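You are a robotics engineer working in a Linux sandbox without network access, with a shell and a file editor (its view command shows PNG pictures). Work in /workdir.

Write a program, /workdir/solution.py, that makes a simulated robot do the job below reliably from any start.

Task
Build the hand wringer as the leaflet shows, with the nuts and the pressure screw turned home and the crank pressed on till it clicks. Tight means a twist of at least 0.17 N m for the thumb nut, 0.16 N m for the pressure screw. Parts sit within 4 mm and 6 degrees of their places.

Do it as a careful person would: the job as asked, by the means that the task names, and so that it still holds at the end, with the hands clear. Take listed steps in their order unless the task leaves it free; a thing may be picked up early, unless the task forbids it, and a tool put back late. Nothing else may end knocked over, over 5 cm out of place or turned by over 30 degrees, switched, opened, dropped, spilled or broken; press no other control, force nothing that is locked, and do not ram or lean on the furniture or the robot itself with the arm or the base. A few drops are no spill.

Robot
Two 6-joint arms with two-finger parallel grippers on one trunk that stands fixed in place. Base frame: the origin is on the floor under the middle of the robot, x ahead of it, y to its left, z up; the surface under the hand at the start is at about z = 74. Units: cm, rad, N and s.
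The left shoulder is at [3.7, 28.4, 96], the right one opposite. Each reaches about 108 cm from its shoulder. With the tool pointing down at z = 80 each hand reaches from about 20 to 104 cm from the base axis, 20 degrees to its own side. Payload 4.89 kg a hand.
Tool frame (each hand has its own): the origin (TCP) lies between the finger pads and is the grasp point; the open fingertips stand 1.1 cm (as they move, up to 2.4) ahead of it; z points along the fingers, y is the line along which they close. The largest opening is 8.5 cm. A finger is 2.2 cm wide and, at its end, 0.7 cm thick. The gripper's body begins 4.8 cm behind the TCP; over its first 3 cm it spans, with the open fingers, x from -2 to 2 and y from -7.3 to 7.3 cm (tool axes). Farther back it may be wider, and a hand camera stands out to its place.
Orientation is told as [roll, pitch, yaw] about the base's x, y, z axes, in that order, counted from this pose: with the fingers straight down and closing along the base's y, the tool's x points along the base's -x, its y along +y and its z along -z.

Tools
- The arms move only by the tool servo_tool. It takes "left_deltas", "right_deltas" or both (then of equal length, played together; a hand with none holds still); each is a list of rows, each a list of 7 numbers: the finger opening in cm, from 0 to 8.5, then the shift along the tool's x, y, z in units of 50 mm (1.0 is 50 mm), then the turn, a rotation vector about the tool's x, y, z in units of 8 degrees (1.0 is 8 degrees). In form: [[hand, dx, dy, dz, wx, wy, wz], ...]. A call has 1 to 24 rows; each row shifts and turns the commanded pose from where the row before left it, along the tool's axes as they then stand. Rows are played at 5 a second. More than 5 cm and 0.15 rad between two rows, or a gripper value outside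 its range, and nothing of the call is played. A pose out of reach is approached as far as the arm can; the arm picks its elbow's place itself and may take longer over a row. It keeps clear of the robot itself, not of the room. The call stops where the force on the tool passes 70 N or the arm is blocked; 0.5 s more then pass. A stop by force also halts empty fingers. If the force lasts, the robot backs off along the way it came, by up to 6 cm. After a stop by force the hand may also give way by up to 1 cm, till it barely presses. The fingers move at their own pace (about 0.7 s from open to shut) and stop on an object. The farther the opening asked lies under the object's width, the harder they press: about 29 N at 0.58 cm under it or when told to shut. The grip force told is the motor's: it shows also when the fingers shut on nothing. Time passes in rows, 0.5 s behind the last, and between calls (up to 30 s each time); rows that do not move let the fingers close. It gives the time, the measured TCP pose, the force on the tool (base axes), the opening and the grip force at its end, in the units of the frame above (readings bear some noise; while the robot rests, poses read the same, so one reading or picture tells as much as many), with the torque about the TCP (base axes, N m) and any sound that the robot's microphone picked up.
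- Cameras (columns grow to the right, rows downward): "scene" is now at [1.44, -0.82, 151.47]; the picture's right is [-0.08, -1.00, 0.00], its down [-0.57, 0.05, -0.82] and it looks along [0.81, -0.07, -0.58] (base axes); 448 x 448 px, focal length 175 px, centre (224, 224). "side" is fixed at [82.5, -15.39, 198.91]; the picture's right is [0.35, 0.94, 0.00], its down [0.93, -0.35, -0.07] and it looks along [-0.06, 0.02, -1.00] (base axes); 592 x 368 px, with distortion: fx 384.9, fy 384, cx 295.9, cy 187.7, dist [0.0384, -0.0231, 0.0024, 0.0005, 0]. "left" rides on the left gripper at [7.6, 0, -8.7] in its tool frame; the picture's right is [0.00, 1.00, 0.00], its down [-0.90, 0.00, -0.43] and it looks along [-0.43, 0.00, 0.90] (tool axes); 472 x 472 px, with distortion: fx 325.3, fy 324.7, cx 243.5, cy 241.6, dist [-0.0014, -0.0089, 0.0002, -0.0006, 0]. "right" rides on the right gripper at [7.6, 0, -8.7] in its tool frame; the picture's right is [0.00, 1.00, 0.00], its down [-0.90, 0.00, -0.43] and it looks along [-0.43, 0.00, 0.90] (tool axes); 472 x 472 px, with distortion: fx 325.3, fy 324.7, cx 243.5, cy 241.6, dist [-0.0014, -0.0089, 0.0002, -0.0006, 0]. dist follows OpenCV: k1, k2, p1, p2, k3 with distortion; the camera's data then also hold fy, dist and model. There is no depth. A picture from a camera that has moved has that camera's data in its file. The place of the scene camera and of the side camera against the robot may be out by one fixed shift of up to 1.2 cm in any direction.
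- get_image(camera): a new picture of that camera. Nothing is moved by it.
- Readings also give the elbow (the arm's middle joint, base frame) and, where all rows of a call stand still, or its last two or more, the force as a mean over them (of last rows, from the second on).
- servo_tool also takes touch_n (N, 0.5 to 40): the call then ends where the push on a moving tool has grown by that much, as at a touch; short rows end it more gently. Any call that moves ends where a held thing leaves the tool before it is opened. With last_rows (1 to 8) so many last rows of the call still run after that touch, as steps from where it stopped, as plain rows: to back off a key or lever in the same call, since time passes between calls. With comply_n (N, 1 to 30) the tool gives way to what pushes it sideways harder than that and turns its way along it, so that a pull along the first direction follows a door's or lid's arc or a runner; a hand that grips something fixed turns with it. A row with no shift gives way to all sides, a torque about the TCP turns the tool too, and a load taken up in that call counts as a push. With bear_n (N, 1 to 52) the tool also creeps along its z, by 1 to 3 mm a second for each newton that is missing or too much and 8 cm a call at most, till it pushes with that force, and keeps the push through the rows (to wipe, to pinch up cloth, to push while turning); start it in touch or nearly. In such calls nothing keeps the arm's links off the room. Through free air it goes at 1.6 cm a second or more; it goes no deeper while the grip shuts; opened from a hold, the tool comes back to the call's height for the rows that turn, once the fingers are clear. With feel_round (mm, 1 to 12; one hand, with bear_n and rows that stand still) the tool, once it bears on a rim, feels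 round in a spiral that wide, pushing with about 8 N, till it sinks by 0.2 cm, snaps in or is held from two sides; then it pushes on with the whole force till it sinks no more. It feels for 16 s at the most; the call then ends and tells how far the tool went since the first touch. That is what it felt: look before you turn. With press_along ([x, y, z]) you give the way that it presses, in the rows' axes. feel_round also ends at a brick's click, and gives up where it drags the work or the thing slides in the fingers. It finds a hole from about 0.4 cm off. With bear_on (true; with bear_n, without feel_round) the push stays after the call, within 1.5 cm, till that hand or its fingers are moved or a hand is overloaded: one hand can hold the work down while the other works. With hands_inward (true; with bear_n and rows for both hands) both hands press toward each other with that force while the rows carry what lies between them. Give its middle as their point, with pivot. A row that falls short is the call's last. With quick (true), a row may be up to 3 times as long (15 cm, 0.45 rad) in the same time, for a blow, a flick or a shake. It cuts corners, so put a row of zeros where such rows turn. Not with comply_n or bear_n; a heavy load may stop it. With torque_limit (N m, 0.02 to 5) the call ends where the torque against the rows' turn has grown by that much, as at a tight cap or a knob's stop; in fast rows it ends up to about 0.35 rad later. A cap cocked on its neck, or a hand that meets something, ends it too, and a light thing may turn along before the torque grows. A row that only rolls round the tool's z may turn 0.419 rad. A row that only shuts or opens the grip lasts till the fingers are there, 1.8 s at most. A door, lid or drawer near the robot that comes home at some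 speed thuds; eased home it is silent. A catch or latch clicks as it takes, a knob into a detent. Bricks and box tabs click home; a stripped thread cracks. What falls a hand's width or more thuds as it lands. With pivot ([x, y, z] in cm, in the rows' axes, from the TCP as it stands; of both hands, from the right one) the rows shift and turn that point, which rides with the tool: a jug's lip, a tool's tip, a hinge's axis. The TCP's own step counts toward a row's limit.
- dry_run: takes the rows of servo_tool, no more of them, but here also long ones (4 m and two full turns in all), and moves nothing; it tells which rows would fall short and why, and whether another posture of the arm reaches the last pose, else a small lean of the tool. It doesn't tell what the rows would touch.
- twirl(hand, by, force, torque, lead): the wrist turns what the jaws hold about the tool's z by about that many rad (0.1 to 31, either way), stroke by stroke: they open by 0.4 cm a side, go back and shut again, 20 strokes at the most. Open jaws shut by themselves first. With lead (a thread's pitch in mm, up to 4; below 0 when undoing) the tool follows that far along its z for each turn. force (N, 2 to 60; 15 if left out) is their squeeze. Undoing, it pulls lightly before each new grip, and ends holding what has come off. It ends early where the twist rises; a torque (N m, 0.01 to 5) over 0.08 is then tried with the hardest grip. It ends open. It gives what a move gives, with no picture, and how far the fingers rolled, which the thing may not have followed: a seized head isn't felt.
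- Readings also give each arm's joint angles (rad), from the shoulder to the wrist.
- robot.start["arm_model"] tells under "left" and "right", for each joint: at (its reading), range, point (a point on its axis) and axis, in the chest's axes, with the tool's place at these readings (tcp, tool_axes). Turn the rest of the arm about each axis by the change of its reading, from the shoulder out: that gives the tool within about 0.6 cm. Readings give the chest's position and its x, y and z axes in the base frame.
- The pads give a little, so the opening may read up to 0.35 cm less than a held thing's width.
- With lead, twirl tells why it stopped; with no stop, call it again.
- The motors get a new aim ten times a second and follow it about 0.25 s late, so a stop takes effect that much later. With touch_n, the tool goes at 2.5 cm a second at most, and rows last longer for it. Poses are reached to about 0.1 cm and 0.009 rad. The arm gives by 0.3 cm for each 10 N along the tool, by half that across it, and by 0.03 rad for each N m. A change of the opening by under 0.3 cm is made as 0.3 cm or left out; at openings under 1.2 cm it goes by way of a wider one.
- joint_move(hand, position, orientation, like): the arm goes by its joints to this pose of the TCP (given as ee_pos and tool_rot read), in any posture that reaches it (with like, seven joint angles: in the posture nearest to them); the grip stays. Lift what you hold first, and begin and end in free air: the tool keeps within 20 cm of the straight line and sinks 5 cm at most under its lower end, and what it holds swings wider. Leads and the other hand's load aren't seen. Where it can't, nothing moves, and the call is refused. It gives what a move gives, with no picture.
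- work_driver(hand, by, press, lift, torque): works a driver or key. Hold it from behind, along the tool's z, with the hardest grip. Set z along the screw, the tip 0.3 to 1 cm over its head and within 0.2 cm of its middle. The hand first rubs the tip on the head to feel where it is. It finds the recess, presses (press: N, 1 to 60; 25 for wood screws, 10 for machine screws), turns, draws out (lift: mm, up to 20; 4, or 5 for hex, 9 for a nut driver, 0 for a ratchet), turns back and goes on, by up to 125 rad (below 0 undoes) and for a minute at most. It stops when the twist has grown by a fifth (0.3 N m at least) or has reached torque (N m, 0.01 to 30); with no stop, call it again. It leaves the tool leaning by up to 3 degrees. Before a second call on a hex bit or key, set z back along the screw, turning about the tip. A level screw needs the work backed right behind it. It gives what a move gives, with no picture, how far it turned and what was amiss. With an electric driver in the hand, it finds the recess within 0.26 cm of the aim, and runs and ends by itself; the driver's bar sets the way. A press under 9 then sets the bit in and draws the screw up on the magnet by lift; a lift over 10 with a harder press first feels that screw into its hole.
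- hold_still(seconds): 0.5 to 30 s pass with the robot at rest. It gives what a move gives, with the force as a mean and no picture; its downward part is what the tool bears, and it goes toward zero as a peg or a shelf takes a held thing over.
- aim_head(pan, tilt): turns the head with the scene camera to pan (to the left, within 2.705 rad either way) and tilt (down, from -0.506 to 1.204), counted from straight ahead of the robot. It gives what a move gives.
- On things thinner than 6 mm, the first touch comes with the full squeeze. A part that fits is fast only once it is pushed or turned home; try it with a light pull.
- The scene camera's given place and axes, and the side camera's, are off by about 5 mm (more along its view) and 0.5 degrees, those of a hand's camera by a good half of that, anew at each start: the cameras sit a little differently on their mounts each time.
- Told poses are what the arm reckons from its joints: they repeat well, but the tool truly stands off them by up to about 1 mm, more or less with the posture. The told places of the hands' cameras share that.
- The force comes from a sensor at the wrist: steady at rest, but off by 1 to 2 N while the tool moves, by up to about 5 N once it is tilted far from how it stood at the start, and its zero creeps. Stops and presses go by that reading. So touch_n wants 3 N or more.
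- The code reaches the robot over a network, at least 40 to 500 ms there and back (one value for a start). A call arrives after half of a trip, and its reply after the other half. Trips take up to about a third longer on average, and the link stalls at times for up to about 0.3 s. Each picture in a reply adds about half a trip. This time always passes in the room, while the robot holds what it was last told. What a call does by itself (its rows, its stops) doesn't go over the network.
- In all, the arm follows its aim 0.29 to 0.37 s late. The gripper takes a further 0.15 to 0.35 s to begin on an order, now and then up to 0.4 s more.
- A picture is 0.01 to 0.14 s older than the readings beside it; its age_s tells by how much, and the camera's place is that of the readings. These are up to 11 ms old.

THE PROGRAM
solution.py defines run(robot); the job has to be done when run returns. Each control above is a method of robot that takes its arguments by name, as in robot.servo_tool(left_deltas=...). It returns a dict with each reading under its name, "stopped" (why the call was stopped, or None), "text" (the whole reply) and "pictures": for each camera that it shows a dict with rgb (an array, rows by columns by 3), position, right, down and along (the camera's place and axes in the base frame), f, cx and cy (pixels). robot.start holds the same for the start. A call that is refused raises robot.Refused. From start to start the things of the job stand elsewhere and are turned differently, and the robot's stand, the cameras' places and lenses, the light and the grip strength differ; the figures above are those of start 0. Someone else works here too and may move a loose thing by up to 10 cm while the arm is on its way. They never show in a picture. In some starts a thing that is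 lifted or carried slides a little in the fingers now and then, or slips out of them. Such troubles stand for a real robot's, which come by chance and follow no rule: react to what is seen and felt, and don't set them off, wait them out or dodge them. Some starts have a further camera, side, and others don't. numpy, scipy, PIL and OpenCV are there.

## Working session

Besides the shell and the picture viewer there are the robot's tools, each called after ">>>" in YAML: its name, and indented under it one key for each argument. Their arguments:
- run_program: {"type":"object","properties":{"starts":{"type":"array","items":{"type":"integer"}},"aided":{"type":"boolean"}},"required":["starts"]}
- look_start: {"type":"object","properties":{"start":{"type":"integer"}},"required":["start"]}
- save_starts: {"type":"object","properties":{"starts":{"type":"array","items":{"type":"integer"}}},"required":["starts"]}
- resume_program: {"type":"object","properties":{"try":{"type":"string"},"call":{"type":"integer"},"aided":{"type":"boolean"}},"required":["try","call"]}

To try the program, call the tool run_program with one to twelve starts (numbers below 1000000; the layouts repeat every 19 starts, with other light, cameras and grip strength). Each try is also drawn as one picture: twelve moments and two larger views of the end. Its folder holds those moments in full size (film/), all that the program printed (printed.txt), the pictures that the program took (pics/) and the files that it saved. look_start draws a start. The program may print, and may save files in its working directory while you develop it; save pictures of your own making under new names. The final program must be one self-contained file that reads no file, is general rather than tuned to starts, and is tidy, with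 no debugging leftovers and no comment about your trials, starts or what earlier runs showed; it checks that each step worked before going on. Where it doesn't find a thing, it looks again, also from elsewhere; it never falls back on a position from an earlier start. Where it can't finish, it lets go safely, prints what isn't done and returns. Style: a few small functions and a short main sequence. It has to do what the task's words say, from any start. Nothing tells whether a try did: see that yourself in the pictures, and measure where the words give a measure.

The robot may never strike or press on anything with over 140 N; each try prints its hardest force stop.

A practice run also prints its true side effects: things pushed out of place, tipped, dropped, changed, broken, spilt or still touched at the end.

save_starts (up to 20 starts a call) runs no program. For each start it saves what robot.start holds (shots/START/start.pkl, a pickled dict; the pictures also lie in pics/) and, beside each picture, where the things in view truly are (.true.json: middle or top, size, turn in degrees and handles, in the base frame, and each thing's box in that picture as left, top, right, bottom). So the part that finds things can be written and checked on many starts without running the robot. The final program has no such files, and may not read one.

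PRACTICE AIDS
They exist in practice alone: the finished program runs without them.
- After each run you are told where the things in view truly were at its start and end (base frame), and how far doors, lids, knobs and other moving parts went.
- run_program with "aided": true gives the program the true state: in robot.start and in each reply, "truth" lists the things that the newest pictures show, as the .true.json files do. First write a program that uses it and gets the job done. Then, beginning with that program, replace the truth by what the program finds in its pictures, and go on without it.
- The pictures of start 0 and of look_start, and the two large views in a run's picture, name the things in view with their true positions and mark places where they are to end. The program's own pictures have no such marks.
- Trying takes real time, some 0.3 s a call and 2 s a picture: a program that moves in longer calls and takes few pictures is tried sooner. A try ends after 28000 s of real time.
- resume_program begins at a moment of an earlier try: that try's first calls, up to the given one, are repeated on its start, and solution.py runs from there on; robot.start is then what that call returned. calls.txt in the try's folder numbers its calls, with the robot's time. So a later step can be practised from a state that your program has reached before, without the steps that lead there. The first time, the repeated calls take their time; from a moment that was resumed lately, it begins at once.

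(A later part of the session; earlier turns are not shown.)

```bash
cd /workdir; cat src/g_frame.py src/h_steps.py src/i_main.py
```

```text
# ---------------------------------------------------------------- bringing the frame within easy reach

NUT_SEATS = [shift(11.2 * x, 2.45 * y, 20.4) for x, y in ((1, 1), (-1, -1), (-1, 1), (1, -1))]


def tipped_board(side, tilt):
    """The pose of a feed board on its pins while it is still tipped up about its outer edge."""
    return shift(0, 8.15 * side, 8.3) @ spin(X, -side * tilt) @ shift(y=-2.1 * side)


def handy(bench, F, fixtures, margin):
    """Whether the hands can do the steps that reach farthest with the frame at this pose."""
    places = [raised(seat, 5) for seat in NUT_SEATS] + [shift(z=27)]
    places += [shift(0, 2 * side, 4.5) @ tipped_board(side, 0.28) for side in (1, -1)]
    return clearance([(WORK_ROOM, F)], fixtures) > margin - 0.5 and all(
        any(Posture(hand.side, T).stretch < 78.7 - margin and hand.room(T, 5.0, fixtures) > 1 + margin
            for hand in bench.hands for T in (F @ place @ turn @ DOWN for turn in HALF_TURNS)) for place in places)


def plan_move(bench):
    """The nearest handy pose of the frame, the room needed to get there, and the parts that lie in that room."""
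    start, parts, best = bench.frame.pose, bench.loose(*PARTS), None
    fixtures = [(thing.shape, thing.pose) for thing in bench.loose(LEAFLET, CRADLE, STAND)]
    spare = [min(1.0, clearance([(FRAME.shape, start)], [fixture]) - 0.2) for fixture in fixtures]
    for move in sorted(itertools.product(np.arange(0, -26, -2), np.arange(-10, 11, 2)), key=np.linalg.norm):
        F, length = shift(*move) @ start, np.linalg.norm(move)
        if (best is None or length < best[0]) and handy(bench, F, fixtures, min(length, 1.2)):
            swept = [(FRAME.shape, T) for T in line(start, F, 1.5)]
            if all(clearance(swept, [fixture], 1.0) >= need for fixture, need in zip(fixtures, spare)):
                blocking = [part for part in parts if length and (clearance(swept, [(part.shape, part.pose)]) < 1.0
                                                                  or clearance(swept[-1:], [(part.shape, part.pose)]) < 2.0)]
                if best is None or length + 5 * len(blocking) < best[0]:
                    best = length + 5 * len(blocking), F, swept + [(WORK_ROOM, F)], blocking
    if best is None:
        raise Trouble("there is no place on the table where the frame is within reach")
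    return best[1:]


def frame_grips(bench, F):
    """For each hand a grip on one of the frame's two nearest brackets that also serves at the pose F."""
    start, found = bench.frame.pose, {}
    nearest = sorted(FRAME.pinches, key=lambda pinch: apply(start, pinch[0])[0])[:2]
    built = [(FRAME.shape, np.eye(4))] + [(thing.shape, thing.seat) for thing in bench.things if thing.seat is not None]
    others = [(thing.shape, thing.pose) for thing in bench.loose(LEAFLET, CRADLE, STAND, *PARTS)]
    for hand, pinch in zip(bench.hands, sorted(nearest, key=lambda pinch: -apply(start, pinch[0])[1])):
        options = [Grip(hand, start, pinch, flip, lean) for flip in (1, -1) for lean in LEANS]
        options = [grip for grip in options if all(
            hand.can_pass([raised(T @ grip.tool, height) for height in (0, 2, 5)], grip.wide,
                          others + [(shape, T @ seat) for shape, seat in built], 0.2)
            for T in (start, F))]
        found[hand] = sorted(options, key=lambda grip: abs(grip.lean) + sum(strain(hand, T @ grip.tool) for T in (start, F)))
    for pair in itertools.product(*found.values()):
        bodies = [[(hand_shape(grip.wide), start @ grip.tool)] for grip in pair]
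        if clearance(*bodies) > 2 and all(grip.hand.room(start @ grip.tool, grip.wide, body) > 1
                                          for grip, body in zip(pair, bodies[::-1])):
            return pair
    raise Trouble("the two hands can't get hold of the frame")


def wheel_frame(bench, F):
    """Lifts the frame's near side a little with both hands, draws it to the pose F and lets it down."""
    frame, pair = bench.frame, frame_grips(bench, F)
    for grip in pair:
        grip.hand.travel(raised(frame.pose @ grip.tool, 5), grip.wide, alone=grip is pair[0])
    takes = [sight_frame(bench, grip.hand.look()) @ grip.tool for grip in pair]
    try:
        for grip, take in zip(pair, takes):
            close_on(grip.hand, take, grip, frame)
        near = (pair[0].pinch[0] + pair[1].pinch[0]) * (0.5, 0.5, 0)
        edge = -np.sign(near) * (13.0, 6.5, 0)
        tipped = pose(edge, unit(np.cross(near, Z)) * 0.8 / np.linalg.norm(near - edge)) @ shift(*-edge)
        stops = [frame.pose, frame.pose @ tipped, F @ tipped, F]
        holds = {grip.hand: inv(frame.pose) @ grip.hand.aim for grip in pair}
        for A, B in zip(stops, stops[1:]):
            if bench.play({hand: [T @ hold for T in line(A, B, 0.4)] for hand, hold in holds.items()}):
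                raise Trouble("the frame met something on its way", frame)
            frame.pose = B
    finally:
        for grip in pair:
            grip.hand.grip(grip.wide)
        bench.play({hand: [raised(hand.aim, height) for height in (1, 2, 3, 4, 5)] for hand in bench.hands})


def place_frame(bench):
    """Sees to it that the frame stands where the hands can do all steps, moving parts out of its way first."""
    for _ in range(len(PARTS)):
        F, room, blocking = plan_move(bench)
        note("frame plan", fmt(bench.frame.pose), "->", fmt(F), [t.kind.name for t in blocking])  # dev
        if gap(F, bench.frame.pose)[0] < 1:
            return
        for part in blocking:
            if not move_aside(bench, part, None, part.pose[:2, 3], room):
                raise Trouble(f"no hand can get the {part.kind.name} out of the frame's way", part)
        wheel_frame(bench, F)
        find_frame(bench)
    raise Trouble("the frame doesn't stay where it is put")


# ---------------------------------------------------------------- the steps of the leaflet

SLOT_MOUTH, SCREW_START, NUT_START = 18.58, 20.2, 21.0
SCREW_PITCH, TIGHT = 0.4, 0.25
SEATED = 0.1, 0.1, 0.25, 0.02, 0.02, 0.02
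STANDING = 0.15, 0.15, 0.25, 0.05, 0.05, 0.2


def line_up(bench, hand, seat, back):
    """Holds the part off its seat by a shift, looks at both, and gives the tool's pose that seats it."""
    hand.travel(shift(*back) @ bench.frame.pose @ seat @ inv(hand.hold))
    view = hand.look()
    if not sight_held(hand, view):
        raise Trouble(f"the {hand.held.kind.name} sits askew in the fingers")
    return sight_frame(bench, view) @ seat @ inv(hand.hold)


def bring(bench, kind, seats, entry, slack=0.3, hover=1.5 * Z, **limits):
    """Fetches a part and lowers it onto one of the seats. Gives the hand, which still holds it, and that seat."""
    goals = [bench.frame.pose @ seat @ turn for seat in seats for turn in kind.alike]
    back = inv(bench.frame.pose)
    hand, goal = fetch(bench, kind, Aim(goals, entry * Z, **limits))
    for aside, force in (0, 10), (0, 20), (0.2, 10), (-0.2, 10), (0.35, 20), (-0.35, 20):
        target = line_up(bench, hand, back @ goal, entry * Z + hover)
        target = shift(*aside * unit(np.cross(target[:3, 1], Z))) @ target
        hand.move(raised(target, entry), 1.0)
        hand.move(raised(target, 0.6), 0.3, touch_n=4) or hand.move(raised(target, -0.3), 0.12, touch_n=4)
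        left = short_of(hand, target, -Z)
        if left > slack:
            left = press(hand, target, -Z, force, lambda left, *_: left < slack / 2)
            hand.move(hand.pose)
        note("brought", kind.name, aside, round(left, 2))  # dev
        if left < slack:
            return hand, back @ goal
        hand.move(raised(target, entry), 1.0)
    raise Trouble(f"the {kind.name} doesn't go in")


def confirm(bench, hand, thing):
    """Looks whether a part sits on its seat, in doubt from two more sides. If not, it counts as loose again."""
    views = [hand.look()]
    truth(bench, thing)  # dev
    for _ in range(2):
        views = views or close_views(bench, bench.place_of(thing)[:3, 3])
        sight_frame(bench, *views)
        fit = sight(bench, thing, views, SEATED)
        if fit.score > 0.25 and np.linalg.norm(fit.step[:3]) < 0.45 and np.linalg.norm(fit.step[3:5]) < 0.09:
            return
        views = None
    thing.pose, thing.seat = fit.pose, None
    raise Trouble(f"the {thing.kind.name} doesn't sit right", thing)


def fit_part(bench, kind, seat, entry):
    if not bench.part_at(kind, seat):
        hand, seat = bring(bench, kind, [seat], entry, offset=4)
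        let_go(hand, (entry + 1) * Z, seat)
        confirm(bench, hand, bench.part_at(kind, seat))


def start_bearing(bench, kind, seat):
    """Sets a bearing into its slot, as far as it slides freely while the hand has room."""
    hand, mouth = bring(bench, kind, [raised(seat, SLOT_MOUTH - seat[2, 3])], 2.2, 0.35)
    others, fingers, top = bench.obstacles(hand.held), hand_shape(hand.width + 0.8), hand.pose[2, 3]
    way = list(itertools.takewhile(lambda T: clearance([(fingers, T)], others) > 0.05,
                                   line(hand.aim, raised(hand.aim, seat[2, 3] - SLOT_MOUTH), 0.2)))
    if way and not bench.reply["stopped"]:
        hand.play(way, touch_n=4)
    sunk = top - hand.pose[2, 3]
    note("bearing sank", round(sunk, 2), len(way))  # dev
    let_go(hand, (sunk + 3) * Z, raised(mouth, -sunk))


def poke(point, yaw, lean, opening):
    """The pose of a leaning tool whose lowest fingertip edge is at the point."""
    return pose(point, yaw * Z) @ spin(Y, lean) @ DOWN @ shift(1.1 * np.sign(lean), 0, -fingertip(opening))


def push_bearing(bench, thing, seat):
    """Pushes a bearing down its slot with the fingertips, one finger on either side of a post."""
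    opening, floor = 2.35, thing.shape.high[2] - 0.6 * (thing.kind is not TOP)
    drop, others, options = thing.seat[2, 3] - seat[2, 3], bench.obstacles(thing), []
    above = max(drop + 1.5, 22.5 - seat[2, 3] - floor)
    for hand, yaw, lean in itertools.product(bench.hands, (PI / 2, -PI / 2), (1.0, -1.0, 1.12, -1.12)):
        tool = seat @ poke((0, -0.2 * np.sign(yaw * lean), floor), yaw, lean, opening)
        way = [raised(bench.frame.pose @ tool, height) for height in np.linspace(0, above, 8)]
        if hand.can_pass(way, opening, others, 0.0):
            cost = abs(lean) + strain(hand, way[0]) + strain(hand, way[-1]) + 0.01 * gap(hand.aim, way[-1])[0]
            options.append((cost, hand, tool))
    if not options:
        raise Trouble(f"no hand can get at the {thing.kind.name}")
    _, hand, tool = min(options, key=lambda option: option[0])
    note("poke", hand.name, fmt(tool), len(options))  # dev
    hand.travel(raised(bench.frame.pose @ tool, above), opening)
    target = sight_frame(bench, hand.look()) @ tool
    hand.move(raised(target, drop + 0.6), 0.5, touch_n=5)
    left = press(hand, target, -Z, 60, bottomed)
    thing.seat = raised(seat, left * (left > 0.4))
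    hand.move(raised(hand.pose, 2), 1.0)
    sight(bench, thing, [hand.look()], SEATED)  # dev
    truth(bench, thing)  # dev
    hand.move(raised(target, above), 1.5)
    if abs(left) > 0.4:
        raise Trouble(f"the {thing.kind.name} doesn't come to rest where it should")


def fit_bearing(bench, kind, seat):
    if not bench.part_at(kind, seat):
        start_bearing(bench, kind, seat)
    push_bearing(bench, bench.part_at(kind, seat), seat)


def twirl_nut(bench, hand, by):
    """Turns the nut between the fingers by up to that angle. Gives how far it went, and whether it got tight."""
    axis, rolled = hand.aim, 0.0
    while rolled < abs(by) - 1:
        bench.reply = bench.robot.twirl(hand=hand.name, by=float(np.sign(by) * min(31, abs(by) - rolled)),
                                        lead=float(np.sign(by)), torque=TIGHT)
        more, stopped = abs(bench.reply["fingers rolled"]), bench.reply["stopped"]
        hand.aim, hand.opening, rolled = hand.pose, float(hand.reading("opening")), rolled + more
        note("twirl", stopped, round(rolled, 1), bench.reply["time_s"], (hand.pose[:3, 3] - axis[:3, 3]).round(2), bench.reply.get("heard"))  # dev
        if stopped or more < 0.5:
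            return rolled, "twist" in str(stopped)
        hand.move(pose((*axis[:2, 3], hand.aim[2, 3]), (yaw_of(hand.aim) - yaw_of(axis)) * Z) @ pose(turn=turn_of(axis)))
    return rolled, False


def fit_nut(bench, seat):
    if bench.part_at(NUT, seat):
        return
    hand, start = bring(bench, NUT, [raised(seat, NUT_START - seat[2, 3])], 2.2, 0.35, tilt=0.1)
    nut, hand.held = hand.held, None
    rolled, tight = twirl_nut(bench, hand, 70)
    if not tight or rolled < 25:
        twirl_nut(bench, hand, -rolled - 2)
        hand.held = nut
        hand.gripped = hand.grip(NUT.pinches[0][2] - 1.0)
        hand.move(raised(hand.aim, 3), 0.5)
        raise Trouble("the thumb nut didn't run home")
    nut.seat = raised(start, seat[2, 3] - NUT_START)
    hand.move(raised(hand.aim, 3), 1.0)
    confirm(bench, hand, nut)


def over_bar(bench, hand, screw):
    """The tool's pose that takes the standing screw by the ends of its bar, with the wrist rolled well back."""
    T = bench.place_of(screw) @ pose(5.21 * Z, PI / 2 * Z) @ DOWN @ shift(z=0.6 - fingertip(5.2))
    roll = Posture(hand.side, T).roll
    return T @ spin(Z, wrap(roll + 0.35, PI) - 0.35 - roll)


def wind(hand, angle, step, **options):
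    """Rolls the tool clockwise by the angle and follows the screw's thread."""
    angles = np.linspace(0, angle, 2 + int(angle / step))[1:]
    return hand.play([hand.aim @ pose(SCREW_PITCH * a / (2 * PI) * Z, a * Z) for a in angles] + [], **options)


def screw_stroke(bench, hand, screw, slowly):
    """Gives the screw up to half a turn. Tells whether it is tight."""
    take = over_bar(bench, hand, screw)
    back = Posture(hand.side, take).roll - Posture(hand.side, hand.aim).roll
    hand.play(line(hand.aim, hand.aim @ spin(Z, back / 2), swing=0.4) + line(hand.aim @ spin(Z, back / 2), hand.aim @ spin(Z, back), swing=0.4))
    hand.move(take, 0.5, touch_n=6)
    idle, first, tight = hand.reading("torque")[2], Posture(hand.side, hand.aim).roll, False
    if abs(hand.grip(4.0) - 5.2) > 0.4:
        hand.grip(6.6)
        raise Trouble("the fingers missed the bar of the pressure screw")
    if wind(hand, 1.3 - first, 0.05 if slowly else 0.13, torque_limit=0.1):
        for _ in range(15):
            wind(hand, 0.025, 0.01)
            tight = hand.reading("torque")[2] - idle > TIGHT
            if tight:
                break
    turned = Posture(hand.side, hand.pose).roll - first
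    screw.seat = screw.seat @ pose(-SCREW_PITCH * turned / (2 * PI) * Z, -turned * Z)
    hand.grip(6.5)
    return tight


def fit_screw(bench, seat):
    """Stands the pressure screw in the bridge's hole and turns it home by its bar."""
    if not bench.part_at(SCREW, seat):
        hand, start = bring(bench, SCREW, [raised(seat, SCREW_START - seat[2, 3])], 2.0, 0.15)
        let_go(hand, -4 * hand.aim[:3, 2], raised(start, -0.25))
    screw = bench.part_at(SCREW, seat)
    hand = min(bench.hands, key=lambda hand: strain(hand, raised(over_bar(bench, hand, screw), 3)))
    hand.travel(raised(over_bar(bench, hand, screw), 3), 6.6)
    view = hand.look()
    sight_frame(bench, view)
    fit = sight(bench, screw, [view], STANDING)
    if fit.score < 0.2:
        screw.pose, screw.seat = bench.place_of(screw), None
        raise Trouble("the pressure screw doesn't stand in its hole", screw)
    screw.seat = pose(screw.seat[:3, 3], yaw_of(inv(bench.frame.pose) @ fit.pose) * Z)
    tight = any(screw_stroke(bench, hand, screw, screw.seat[2, 3] < seat[2, 3] + 0.6) for _ in range(14))
    hand.move(raised(hand.aim, 3), 1.0)
    note("screw", tight, fmt(screw.seat))  # dev
    screw.seat[2, 3] = seat[2, 3]
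    if not tight:
        raise Trouble("the pressure screw doesn't get tight")
    confirm(bench, hand, screw)


def fit_board(bench, side):
    """Hooks a feed board over its pins, tipped so that the hand clears the rollers, and lets it down."""
    seat = shift(0, 6.2 * side, 8.25)
    if not bench.part_at(BOARD, seat):
        hand, _ = bring(bench, BOARD, [tipped_board(side, tilt) for tilt in (0.24, 0.28, 0.32)], 1.8, 0.35,
                        hover=2 * side * bench.frame.pose[:3, 1] + 1.2 * Z, offset=4)
        let_go(hand, -4 * hand.aim[:3, 2], seat)
        confirm(bench, hand, bench.part_at(BOARD, seat))


def press_crank(bench, hand, seat):
    """Pushes the held crank onto the shaft. Tells whether it clicked."""
    out = bench.frame.pose[:3, 0]
    for aside in np.array([(0, 0), (0, 0), (0.2, 0), (-0.2, 0), (0, 0.2), (0, -0.2)]):
        target = line_up(bench, hand, shift(0, *aside) @ seat, 3 * out)
        hand.move(shift(*2.4 * out) @ target, 1.0)
        hand.move(shift(*0.6 * out) @ target, 0.15, touch_n=4)
        if press(hand, target, -out, 14, lambda left, *_: left < 1.0) < 1.0:
            press(hand, target, -out, 50, lambda *_: "snap" in str(bench.reply.get("heard")))
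        clicked = "snap" in str(bench.reply.get("heard"))
        hand.move(hand.pose)
        if clicked:
            return True
        hand.move(shift(*3 * out) @ target, 0.4, touch_n=15)
    return False


def fit_crank(bench, seat):
    if not bench.part_at(CRANK, seat):
        F = bench.frame.pose
        hand, goal = fetch(bench, CRANK, Aim([F @ seat @ turn for turn in CRANK.alike], 3 * F[:3, 0], offset=1))
        if not press_crank(bench, hand, inv(F) @ goal):
            raise Trouble("the crank doesn't click onto the shaft")
        note("crank released at", fmt(inv(bench.frame.pose) @ hand.held.pose))  # dev
        let_go(hand, -5 * hand.aim[:3, 2], seat)


def hang_crank(bench):
    """Takes the crank's handle between the fingers for a moment, so that it comes to hang straight down."""
    crank = next(thing for thing in bench.things if thing.kind is CRANK)
    T, obstacles = bench.place_of(crank), bench.obstacles()
    options = [Grip(hand, T, CRANK_HANDLE, flip, lean) for hand in bench.hands for flip in (1, -1) for lean in LEANS]
    options = [grip for grip in options if grip.hand.can_pass([raised(T @ grip.tool, h) for h in (0, 4, 8)], 7, obstacles, 0.3)]
    if not options:
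        raise Trouble("no hand can get at the crank's handle")
    grip = min(options, key=lambda grip: abs(grip.lean) + strain(grip.hand, T @ grip.tool))
    hand, grip.wide = grip.hand, 7.0
    hand.travel(raised(T @ grip.tool, 8), grip.wide)
    view = hand.look()
    Fit2 = Fit([(view, crank.shape)], T, T, (0.1, 0.1, 0.1, 0.15, 0.02, 0.02), bench.obstacles(crank)); note("crank hangs", Fit2.step.round(2), Fit2.score)  # dev
    close_on(hand, sight_frame(bench, view) @ crank.seat @ grip.tool, grip, crank)
    hand.grip(4.0)
    hand.move(raised(hand.aim, 8), 1.5)
    Fit2 = Fit([(hand.look(), crank.shape)], T, T, (0.1, 0.1, 0.1, 0.15, 0.02, 0.02), bench.obstacles(crank)); note("crank hangs", Fit2.step.round(2), Fit2.score)  # dev


# ---------------------------------------------------------------- the job

def get_ready(bench):
    """Lifts the hands clear of the table, parks them and calibrates their cameras."""
    for hand in bench.hands:
        hand.move(hand.within_reach(raised(hand.aim, max(0, bench.table + 38 - hand.aim[2, 3]))))
        hand.park()
        if not hand.calibrate():
            raise Trouble(f"the {hand.name} camera doesn't make out its fingers")


def clear_hands(bench):
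    for hand in bench.hands:
        hand.aim = hand.pose
        if hand.held:
            empty_hand(bench, hand)
    for hand in sorted(bench.hands, key=lambda hand: abs(hand.aim[1, 3])):
        hand.park()


STEPS = [
    ("checking the cameras", get_ready),
    ("finding the parts", survey),
    ("finding the frame's front", find_front),
    ("drip pan", fit_part, PAN, shift(z=1.55), 3.0),
    *[("bronze bearing", fit_bearing, BRONZE, shift(x, 0, 7.0)) for x in (11.2, -11.2)],
    ("drive roller", fit_part, DRIVE_ROLLER, shift(z=8.8), 12.5),
    *[("middle bearing", fit_bearing, MIDDLE, shift(x, 0, 8.85)) for x in (11.2, -11.2)],
    ("top roller", fit_part, TOP_ROLLER, shift(z=12.65), 9.0),
    *[("top bearing", fit_bearing, TOP, shift(x, 0, 12.7)) for x in (11.2, -11.2)],
    ("leaf spring", fit_part, SPRING, shift(z=14.45), 7.5),
    ("thrust cup", fit_part, CUP, shift(z=17.05), 1.5),
    ("bridge", fit_part, BRIDGE, shift(z=19.2), 3.3),
    ("setting the frame within reach", place_frame),
    *[("thumb nut", fit_nut, seat) for seat in NUT_SEATS],
    ("pressure screw", fit_screw, shift(z=18.43)),
    *[("feed board", fit_board, side) for side in (1, -1)],
    ("crank", fit_crank, shift(15.35, 0, 8.8)),
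    ("hanging the crank straight", hang_crank),
]


def run(robot):
    bench, done = Bench(robot), 0
    try:
        for _, step, *arguments in STEPS:
            insist(bench, step, *arguments)
            done += 1
            save(bench, done)  # dev
        print("The wringer is built.")
    except Trouble:
        print("Not done: " + ", ".join(name for name, *_ in STEPS[done:]) + ".")
    with contextlib.suppress(Trouble):
        insist(bench, clear_hands)
```

```bash
cd /workdir; cat dev/build.py dev/sub.py dev/lib.py dev/mock.py dev/par.sh dev/lg.sh; cat dev/tmp/ff.py dev/tmp/like.py
```

```text
"build.py final | dev [first last [state]]"
import sys,glob,re
if sys.argv[1]=='final':
    text=''.join(open(f).read() for f in sorted(glob.glob('/workdir/src/*.py')))
    text=''.join(l for l in text.splitlines(True) if not l.rstrip().endswith('# dev'))
    open('/workdir/solution.py','w').write(text);compile(text,'solution.py','exec');print(len(text.splitlines()),'lines')
else:
    # self-contained snapshot, so that src may be edited while it runs
    text=''.join(open(f).read() for f in sorted(glob.glob('/workdir/src/*.py')))
    lib=open('/workdir/dev/lib.py').read()
    lib=''.join(l for l in lib.splitlines(True) if not l.startswith('for _f in'))
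    extra=open(sys.argv.pop(2)).read() if sys.argv[1]=='exp' else ''
    first,last=(int(a) for a in (sys.argv[2:4] or (0,99)))
    state=sys.argv[4] if len(sys.argv)>4 else None
    text+='\n'+lib+f'''
def run(robot):
    import traceback
    bench={'restore(robot,%r)'%state if state else 'Bench(robot)'}
    done={first}
    try:
        for _,step,*arguments in STEPS[{first}:{last}]:
            note('=====',done,_,'cpu',round(time.process_time()))
            insist(bench,step,*arguments);done+=1;save(bench,done)
        if {last}>50: insist(bench,clear_hands)
    except Trouble: print('NOT DONE',STEPS[done][0])
    except Exception: traceback.print_exc(file=sys.stdout);note(traceback.format_exc())
    print('steps',done,'time',bench.reply['time_s'],'cpu',round(time.process_time()))
'''
    text+=extra
    open('/workdir/solution.py','w').write(text);compile(text,'solution.py','exec')
A,B,C,D,E,F,G,H,I=sorted(__import__('glob').glob('/workdir/src/*.py'))
def sub(f,a,b):
    s=open(f).read();assert s.count(a)==1,(f,a,s.count(a));open(f,'w').write(s.replace(a,b))
"loads src/*.py into this namespace + dev helpers"
import glob,json,sys,pickle,time,os
sys.path.insert(0,'/workdir/dev')
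for _f in sorted(glob.glob('/workdir/src/*.py')): exec(compile(open(_f).read(),_f,'exec'))
from mont import mont
def load(path):
    path=path.replace('.png','')
    d=json.load(open(path+'.json')); d['rgb']=cv2.imread(path+'.png')[:,:,::-1].copy(); return d
def told(p):
    T=shift(*p['position']);T[:3,:3]=Rotation.from_matrix(np.array([p[k] for k in ('right','down','along')]).T).as_matrix();return T
def draw(view,items,s=4,pad=14,others=(),size=600,crop=True):
    "items: [(shape,T)]"
    uvs=[view.project(apply(T,sh.points[[k for k in view.edges(sh,T,others) if sh.length[k]>0]])).reshape(-1,2) for sh,T in items]
    uv=np.vstack(uvs) if uvs else np.zeros((0,2))
    H,W=view.rgb.shape[:2]
    lo,hi=(np.maximum(uv.min(0)-pad,0).astype(int),np.minimum(uv.max(0)+pad,(W-1,H-1)).astype(int)) if crop and len(uv) else (np.zeros(2,int),np.array((W,H)))
    s=min(s,size/max(hi-lo))
    im=cv2.resize(view.rgb[lo[1]:hi[1],lo[0]:hi[0],::-1].astype(np.uint8),None,fx=s,fy=s,interpolation=cv2.INTER_CUBIC)
    for uv,c in zip(uvs,[(255,0,255),(255,255,0),(0,0,255),(0,255,0),(255,0,0)]*9):
        for p in (uv-lo+.5)*s-.5: cv2.circle(im,tuple(np.round(p*8).astype(int)),5,c,-1,cv2.LINE_AA,3)
    return cv2.rotate(im,cv2.ROTATE_180)
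def at(x,y,z,deg): return pose((x,y,z),(0,0,np.radians(deg)))
def fmt(T): return '%s %s'%(T[:3,3].round(2),np.degrees(Rotation.from_matrix(T[:3,:3]).as_euler('xyz')).round(1))
LOG=None
def note(*a):
    global LOG
    if LOG is None: LOG=open('log.txt' if 'runs' in os.getcwd() else os.devnull,'a')
    print(*a,file=LOG,flush=True)
def log(hand,n,options):
    r=hand.bench.reply;e=hand.pose[:3,3]-hand.aim[:3,3]
    note('  %6.1f %s %d rows %s at %s err %s F %s T %s open %.2f/%.2f grip %.0f %s %s'%(r['time_s'],hand.name[0],n,options or '',hand.pose[:3,3].round(2),e.round(2),hand.reading('wrist_force'),hand.reading('torque'),hand.reading('opening'),hand.opening,hand.reading('grasp_force'),(r['stopped'] or '')[:75],
       {k:v for k,v in r.items() if k not in ('text','pictures','truth','stopped','time_s','arm_model') and not k.startswith(('left_','right_','chest','head','left j','right j'))} or ''))
VIEWS=[0]
def log_view(hand,view):
    VIEWS[0]+=1;view.number=VIEWS[0]
    os.makedirs('views',exist_ok=True)
    pickle.dump(dict(rgb=view.rgb.astype(np.uint8),f=view.focal[0],fy=view.focal[1],cx=view.middle[0],cy=view.middle[1],dist=view.dist,pose=view.pose,tool=view.tool,opening=view.opening,hand=hand.name,mount=hand.mount),open('views/%03d.pk'%view.number,'wb'))
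    note('  view',view.number,hand.name,'tool-vs-reading',(inv(hand.pose)@view.tool)[:3,3].round(3),turn_of(inv(hand.pose)@view.tool).round(4))
def load_view(path,bench=None):
    d=pickle.load(open(path,'rb'));v=View(d,d['pose'],[(hand_shape(round(d['opening'],1),False),d['tool'])]);v.tool,v.opening,v.hand,v.number=d['tool'],d['opening'],d['hand'],int(path[-6:-3])
    if bench: v.hand=bench.hands[d['hand']=='right']
    return v
def show(name,view,items,**kw):
    os.makedirs('over',exist_ok=True);cv2.imwrite('over/%03d_%s.jpg'%(view.number,name),draw(view,items,**kw))
def ortho(view,T,xs,ys,ppc=60,grid=True):
    "rectify plane z=0 of T; grid every cm"
    x=np.arange(xs[0],xs[1],1/ppc);y=np.arange(ys[1],ys[0],-1/ppc)
    P=np.stack([*np.meshgrid(x,y),np.zeros((len(y),len(x)))],-1)
    im=cv2.remap(view.rgb,view.project(apply(T,P)).astype(np.float32),None,cv2.INTER_CUBIC).clip(0,255).astype(np.uint8)[:,:,::-1].copy()
    if grid:
        for a in np.arange(np.ceil(xs[0]*2)/2,xs[1],.5):
            for b in np.arange(np.ceil(ys[0]*2)/2,ys[1],.5):
                cv2.circle(im,(int(round((a-xs[0])*ppc)),int(round((ys[1]-b)*ppc))),2 if a%1==0 and b%1==0 else 1,(0,0,255) if a==0 or b==0 else (255,255,0),-1)
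    return im

def truth(bench,thing=None):
    "dev: true place of a seated thing in the true frame's axes"
    if 'truth' not in bench.robot.start: return
    seen=bench.reply.get('truth') or []
    note('TRUTH',[(o['name'],o['centre'],o['yaw'],o['tilt']) for o in seen if thing is None or o['name'] in (thing.kind.name,'wringer frame')])
def save(bench,tag):
    d=dict(things=[(t.kind.name,t.pose,t.seat) for t in bench.things],mounts=[h.mount for h in bench.hands],told=[h.told_mount for h in bench.hands],gains=[h.gain for h in bench.hands],rim=bench.rim,
           hands=[(h.aim,h.opening) for h in bench.hands],time=bench.reply['time_s'],views=VIEWS[0])
    if 'runs' in os.getcwd(): pickle.dump(d,open('state_%s.pk'%tag,'wb'))
    note('=== saved',tag,'time',bench.reply['time_s'])
def restore(robot,path):
    d=pickle.load(open(path,'rb'));K={k.name:k for k in globals().values() if isinstance(k,Kind)}
    robot.start.setdefault('pictures',{})
    for h in ('left','right'):
        if h not in robot.start['pictures']: robot.start['pictures'][h]=robot.get_image(camera=h)['pictures'][h]
    b=Bench(robot)
    for n,T,s in d['things']:
        b.things.append(Thing(K[n],T));b.things[-1].seat=s
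    b.frame=b.loose(FRAME)[0];b.rim=d['rim']
    for h,g in zip(b.hands,d.get('gains',(1,1))): h.gain=g
    for h,m,t,(aim,o) in zip(b.hands,d['mounts'],d['told'],d['hands']):
        h.mount,h.told_mount,h.opening=m,t,o
    return b
"kinematic mock: plans the whole job on a surveyed layout"
exec(open('/workdir/dev/lib.py').read())
import copy,types,traceback
V='-v' in sys.argv
class Mock:
    class Refused(Exception): pass
    def __init__(s):
        s.start=pickle.load(open('/workdir/shots/0/start.pkl','rb'));s.T={n:pose((42,58*k,110),.3*k*Z)@DOWN for n,k in (('left',1),('right',-1))};s.open={'left':8.5,'right':8.5};s.block={'left':0,'right':0};s.t=0;s.calls=0;s.pics=0
        s.start.update(s.reply())
    def reply(s,**kw):
        r=dict(stopped=None,time_s=round(s.t,1));s.calls+=1
        for n,T in s.T.items():
            r[n+'_ee_pos']=T[:3,3];r[n+'_tool_rot']=Rotation.from_matrix((T@inv(DOWN))[:3,:3]).as_euler('xyz');r[n+'_opening']=max(s.open[n],s.block[n])
            r[n+'_wrist_force']=r[n+'_torque']=np.zeros(3);r[n+'_grasp_force']=0
        return {**r,**kw}
    def servo_tool(s,left_deltas=None,right_deltas=None,**o):
        for n,rows in (('left',left_deltas),('right',right_deltas)):
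            for r in rows or ():
                d,w=np.array(r[1:4])*5,np.radians(np.array(r[4:])*8)
                roll=np.abs(d).max()<1e-6 and np.abs(w[:2]).max()<1e-6
                assert 0<=r[0]<=8.5 and np.linalg.norm(d)<=5 and np.linalg.norm(w)<=(.419 if roll else .15),r
                s.T[n]=s.T[n]@pose(d,w);s.open[n]=r[0];check(n)
        assert 1<=len(left_deltas or right_deltas)<=24
        s.t+=.2*len(left_deltas or right_deltas)+.9;return s.reply()
    def twirl(s,hand,**k): s.t+=160;s.open[hand]=3.2;return s.reply(**{'stopped':'twist','fingers rolled':37})
def check(n):
    h=B.hands[n=='right'];T=R.T[n];P=Posture(h.side,T)
    if not P.sound: WORST.append((-9,STEP,n,'unsound',round(P.stretch,1),round(P.roll,2)))
    if not FAST and 'within' not in STEP:
        for t in B.things:
            if t is not h.held:
                c=clearance([(hand_shape(round(max(R.open[n],R.block[n]),1)),T)],[(t.shape,B.place_of(t))],.1)
                if c<-.25 and t is not BUSY[0]: WORST.append((round(c,2),STEP,n,t.kind.name))
def note(*a):
    if V and a[0] in ('carry','poke','crank released at','stopover','frame plan'): print('  ',*a)
    elif a[0]=='stopover': print('   stop',a[1],a[3],end=';')
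    elif a[0]=='frame plan' and a[1]!=a[3]: print('   frame',a[1].split(']')[0],a[3].split(']')[0],a[4])
    elif a[0]=='crank released at': print('   crank',a[1].split('[')[2].split()[0])
log=show=truth=save=lambda *a,**k:None
def look(self):
    R.t+=1.5;R.pics+=1;return types.SimpleNamespace(tool=self.pose,opening=self.width)
Hand.look=look
def sight(bench,thing,views,spread): return types.SimpleNamespace(pose=bench.place_of(thing),score=.6,end_score=.6,evidence=99,step=np.zeros(6))
def sight_held(hand,view): hand.held.pose=hand.pose@hand.hold;return True
Fit=lambda *a,**k:types.SimpleNamespace(step=np.zeros(6),score=1)
def find_frame(bench): pass
def look_again(bench,t): pass
_close=close_on
def close_on(hand,take,grip,thing,way=-Z):
    BUSY[0]=thing;R.block[hand.name]=span(grip.width,grip.skew)-.15;_close(hand,take,grip,thing,way)
_lg=let_go
def let_go(hand,*a,**k):
    _lg(hand,*a,**k);R.block[hand.name]=0
def press(hand,goal,way,limit,done):
    hand.move(goal,1);B.reply['heard']='snap';return 0
_pb=push_bearing
def push_bearing(b,t,s): BUSY[0]=t;_pb(b,t,s)
_wind=wind;_ss=screw_stroke
def screw_stroke(b,h,sc,slow):
    R.block[h.name]=5.2;_ss(b,h,sc,slow);R.block[h.name]=0;return sc.seat[2,3]<18.5
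_bring=bring
def bring(*a,**k):
    h,s=_bring(*a,**k);B.reply['stopped']='touch';return h,s
def plot(B,title):
    im=np.full((330,560,3),255,np.uint8);px=lambda p:np.int32(np.c_[(60-p[:,1])*3.8,(120-p[:,0])*3.8])
    cv2.polylines(im,[px(B.rim)],True,(150,150,150))
    for t in B.things:
        if t.seat is None:
            c=px(apply(t.pose,t.shape.corners));cv2.polylines(im,[cv2.convexHull(c)],True,(0,0,0) if t.kind not in (NUT,SCREW,CRANK) else (0,0,255));cv2.putText(im,t.kind.name.split()[-1][:3],tuple(c.mean(0).astype(int)),0,.35,(200,0,0))
    cv2.putText(im,title,(5,15),0,.5,(0,0,0));return im
K={k.name:k for k in globals().values() if isinstance(k,Kind)}
FAST='-f' in sys.argv
for s in [int(a) for a in sys.argv[1:] if a[0]!='-']:
    R=Mock();B=Bench(R);th,B.rim=pickle.load(open('/workdir/dev/tmp/lay_%d.pk'%s,'rb'))[:2]
    B.things=[Thing(K[n],T) for n,T in th];B.frame=B.loose(FRAME)[0];WORST=[];BUSY=[None]
    for t in B.loose(SCREW):
        if abs(t.pose[2,2])<.5: t.pose=t.pose@BAR_DOWN[int(os.environ.get('ROLL',0))]
    yaw=np.radians([o['yaw'] for o in json.load(open(glob.glob('/workdir/shots/%d/pics/*scene.true.json'%s)[0]))['things'] if 'frame' in o['name']][0])
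    if abs(wrap(yaw_of(B.frame.pose)-yaw))>1: B.frame.pose=B.frame.pose@spin(Z,PI)
    print('layout',s);t0=time.time()
    for STEP,step,*args in STEPS[3:]+[('end',clear_hands)]:
        t1=time.time();R.block={'left':0,'right':0}
        try: globals()[step.__name__](B,*args)
        except Trouble as e:
            print('   FAIL',STEP,e);cv2.imwrite('/workdir/dev/tmp/fail_%d.png'%s,plot(B,'%d %s'%(s,STEP)))
            pickle.dump(([(t.kind.name,t.pose,t.seat) for t in B.things],B.rim),open('/workdir/dev/tmp/fail_%d.pk'%s,'wb'));break
        except Exception: traceback.print_exc(file=sys.stdout);break
        if time.time()-t1>15: print('   slow',STEP,round(time.time()-t1))
    seen=set()
    for w in sorted(WORST):
        if w[1:4] not in seen: seen.add(w[1:4]);print('   hit',w)
    print('   sim',round(R.t),'calls',R.calls,'pics',R.pics,'cpu',round(time.time()-t0))
#!/bin/bash
# par.sh script args... : run script once per arg, 2 at a time, outputs kept together
s=$1; shift
printf '%s\n' "$@" | OMP_NUM_THREADS=1 OPENBLAS_NUM_THREADS=1 xargs -P2 -I{} sh -c "python3 $s {} > /tmp/par_\$\$.txt 2>&1; cat /tmp/par_\$\$.txt; rm /tmp/par_\$\$.txt"
#!/bin/bash
# lg.sh run_start from to [width] [keepT]: compact log; from/to are line numbers or /patterns/
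T='s/ T \[[^]]*\]//'; [ -n "$5" ] && T=''
sed -n "$2,$3p" /workdir/runs/$1/log.txt | grep -v "  view" | sed "s/ rows//; s/err \[[^]]*\]//; s/{.touch_n.: /t/; s/  */ /g; s/\[ /[/g; s/ \]/]/g; s/stopped in row/STOP/; s/(right hand): //; s/(left hand): //; s/the force on the tool changed[^{]*/touch/; s/, .stopped in.*//; s/{.stopped in.*//; s/np.float64//g; $T" | cut -c1-${4:-170}
exec(open('/workdir/dev/lib.py').read())
import types
def offline(run,state):
    R=types.SimpleNamespace(start=pickle.load(open('/workdir/shots/0/start.pkl','rb')))
    return restore(R,'/workdir/runs/%s/state_%d.pk'%(run,state))
if __name__=='__main__':
  b=offline('029_start10',12)
  for ns in (187,188),(189,190):
    views=[load_view('/workdir/runs/029_start10/views/%03d.pk'%n,b) for n in ns]
    T=b.frame.pose
    for sp in [0.6, 0.6, 0.03, 0.001, 0.001, 0.03],STEADY:
        for vs in views,views[:1],views[1:]:
            f=Fit([(v,FRAME.shape) for v in vs],T,T,sp,b.obstacles(b.frame),5);print(round(f.score,2),round(f.evidence),f.step.round(3))
exec(open('/workdir/dev/tmp/ff.py').read().split("if __name__")[0])
import re
K={k.name:k for k in globals().values() if isinstance(k,Kind)}
for s in sys.argv[1:]:
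    run='031_start'+s;b=offline(run,2);vs=[];L=open('/workdir/runs/%s/log.txt'%run).read().splitlines()
    for i,l in enumerate(L):
        if l.startswith('  view'): vs.append(int(l.split()[1]))
        if l.startswith('guesses'): kind=K[l[8:l.index(' [')]]
        if l.startswith('close look'):
            w=l.split();p,e=[np.array(x.split(),float) for x in re.findall(r'\[([^\]]*)\]',l)[:2]]
            T=pose(p,Rotation.from_euler('xyz',e,degrees=True).as_rotvec());views=[load_view('/workdir/runs/%s/views/%03d.pk'%(run,n),b) for n in vs[-2:]]
            inner=apply(T,kind.shape.inner);seen=[tints(v,inner[v.clear(inner)]) for v in views if v.clear(inner).any()]
            if not seen or float(w[3])<.27: continue
            tol=np.array((1.0, 0.25, 0.55) if kind in BRASS else (0.5, 0.13, 0.3))
            off=np.median([x.mean(0) for x in seen],0)-tint(kind.colour)
            print(s,kind.name.split()[-1][:6],w[3],w[4],p[:2].round(),'ok' if L[i+1].startswith('found') else '--',off.round(2),round(float(np.exp(-.5*np.sum((off/tol)**2))),2))
```

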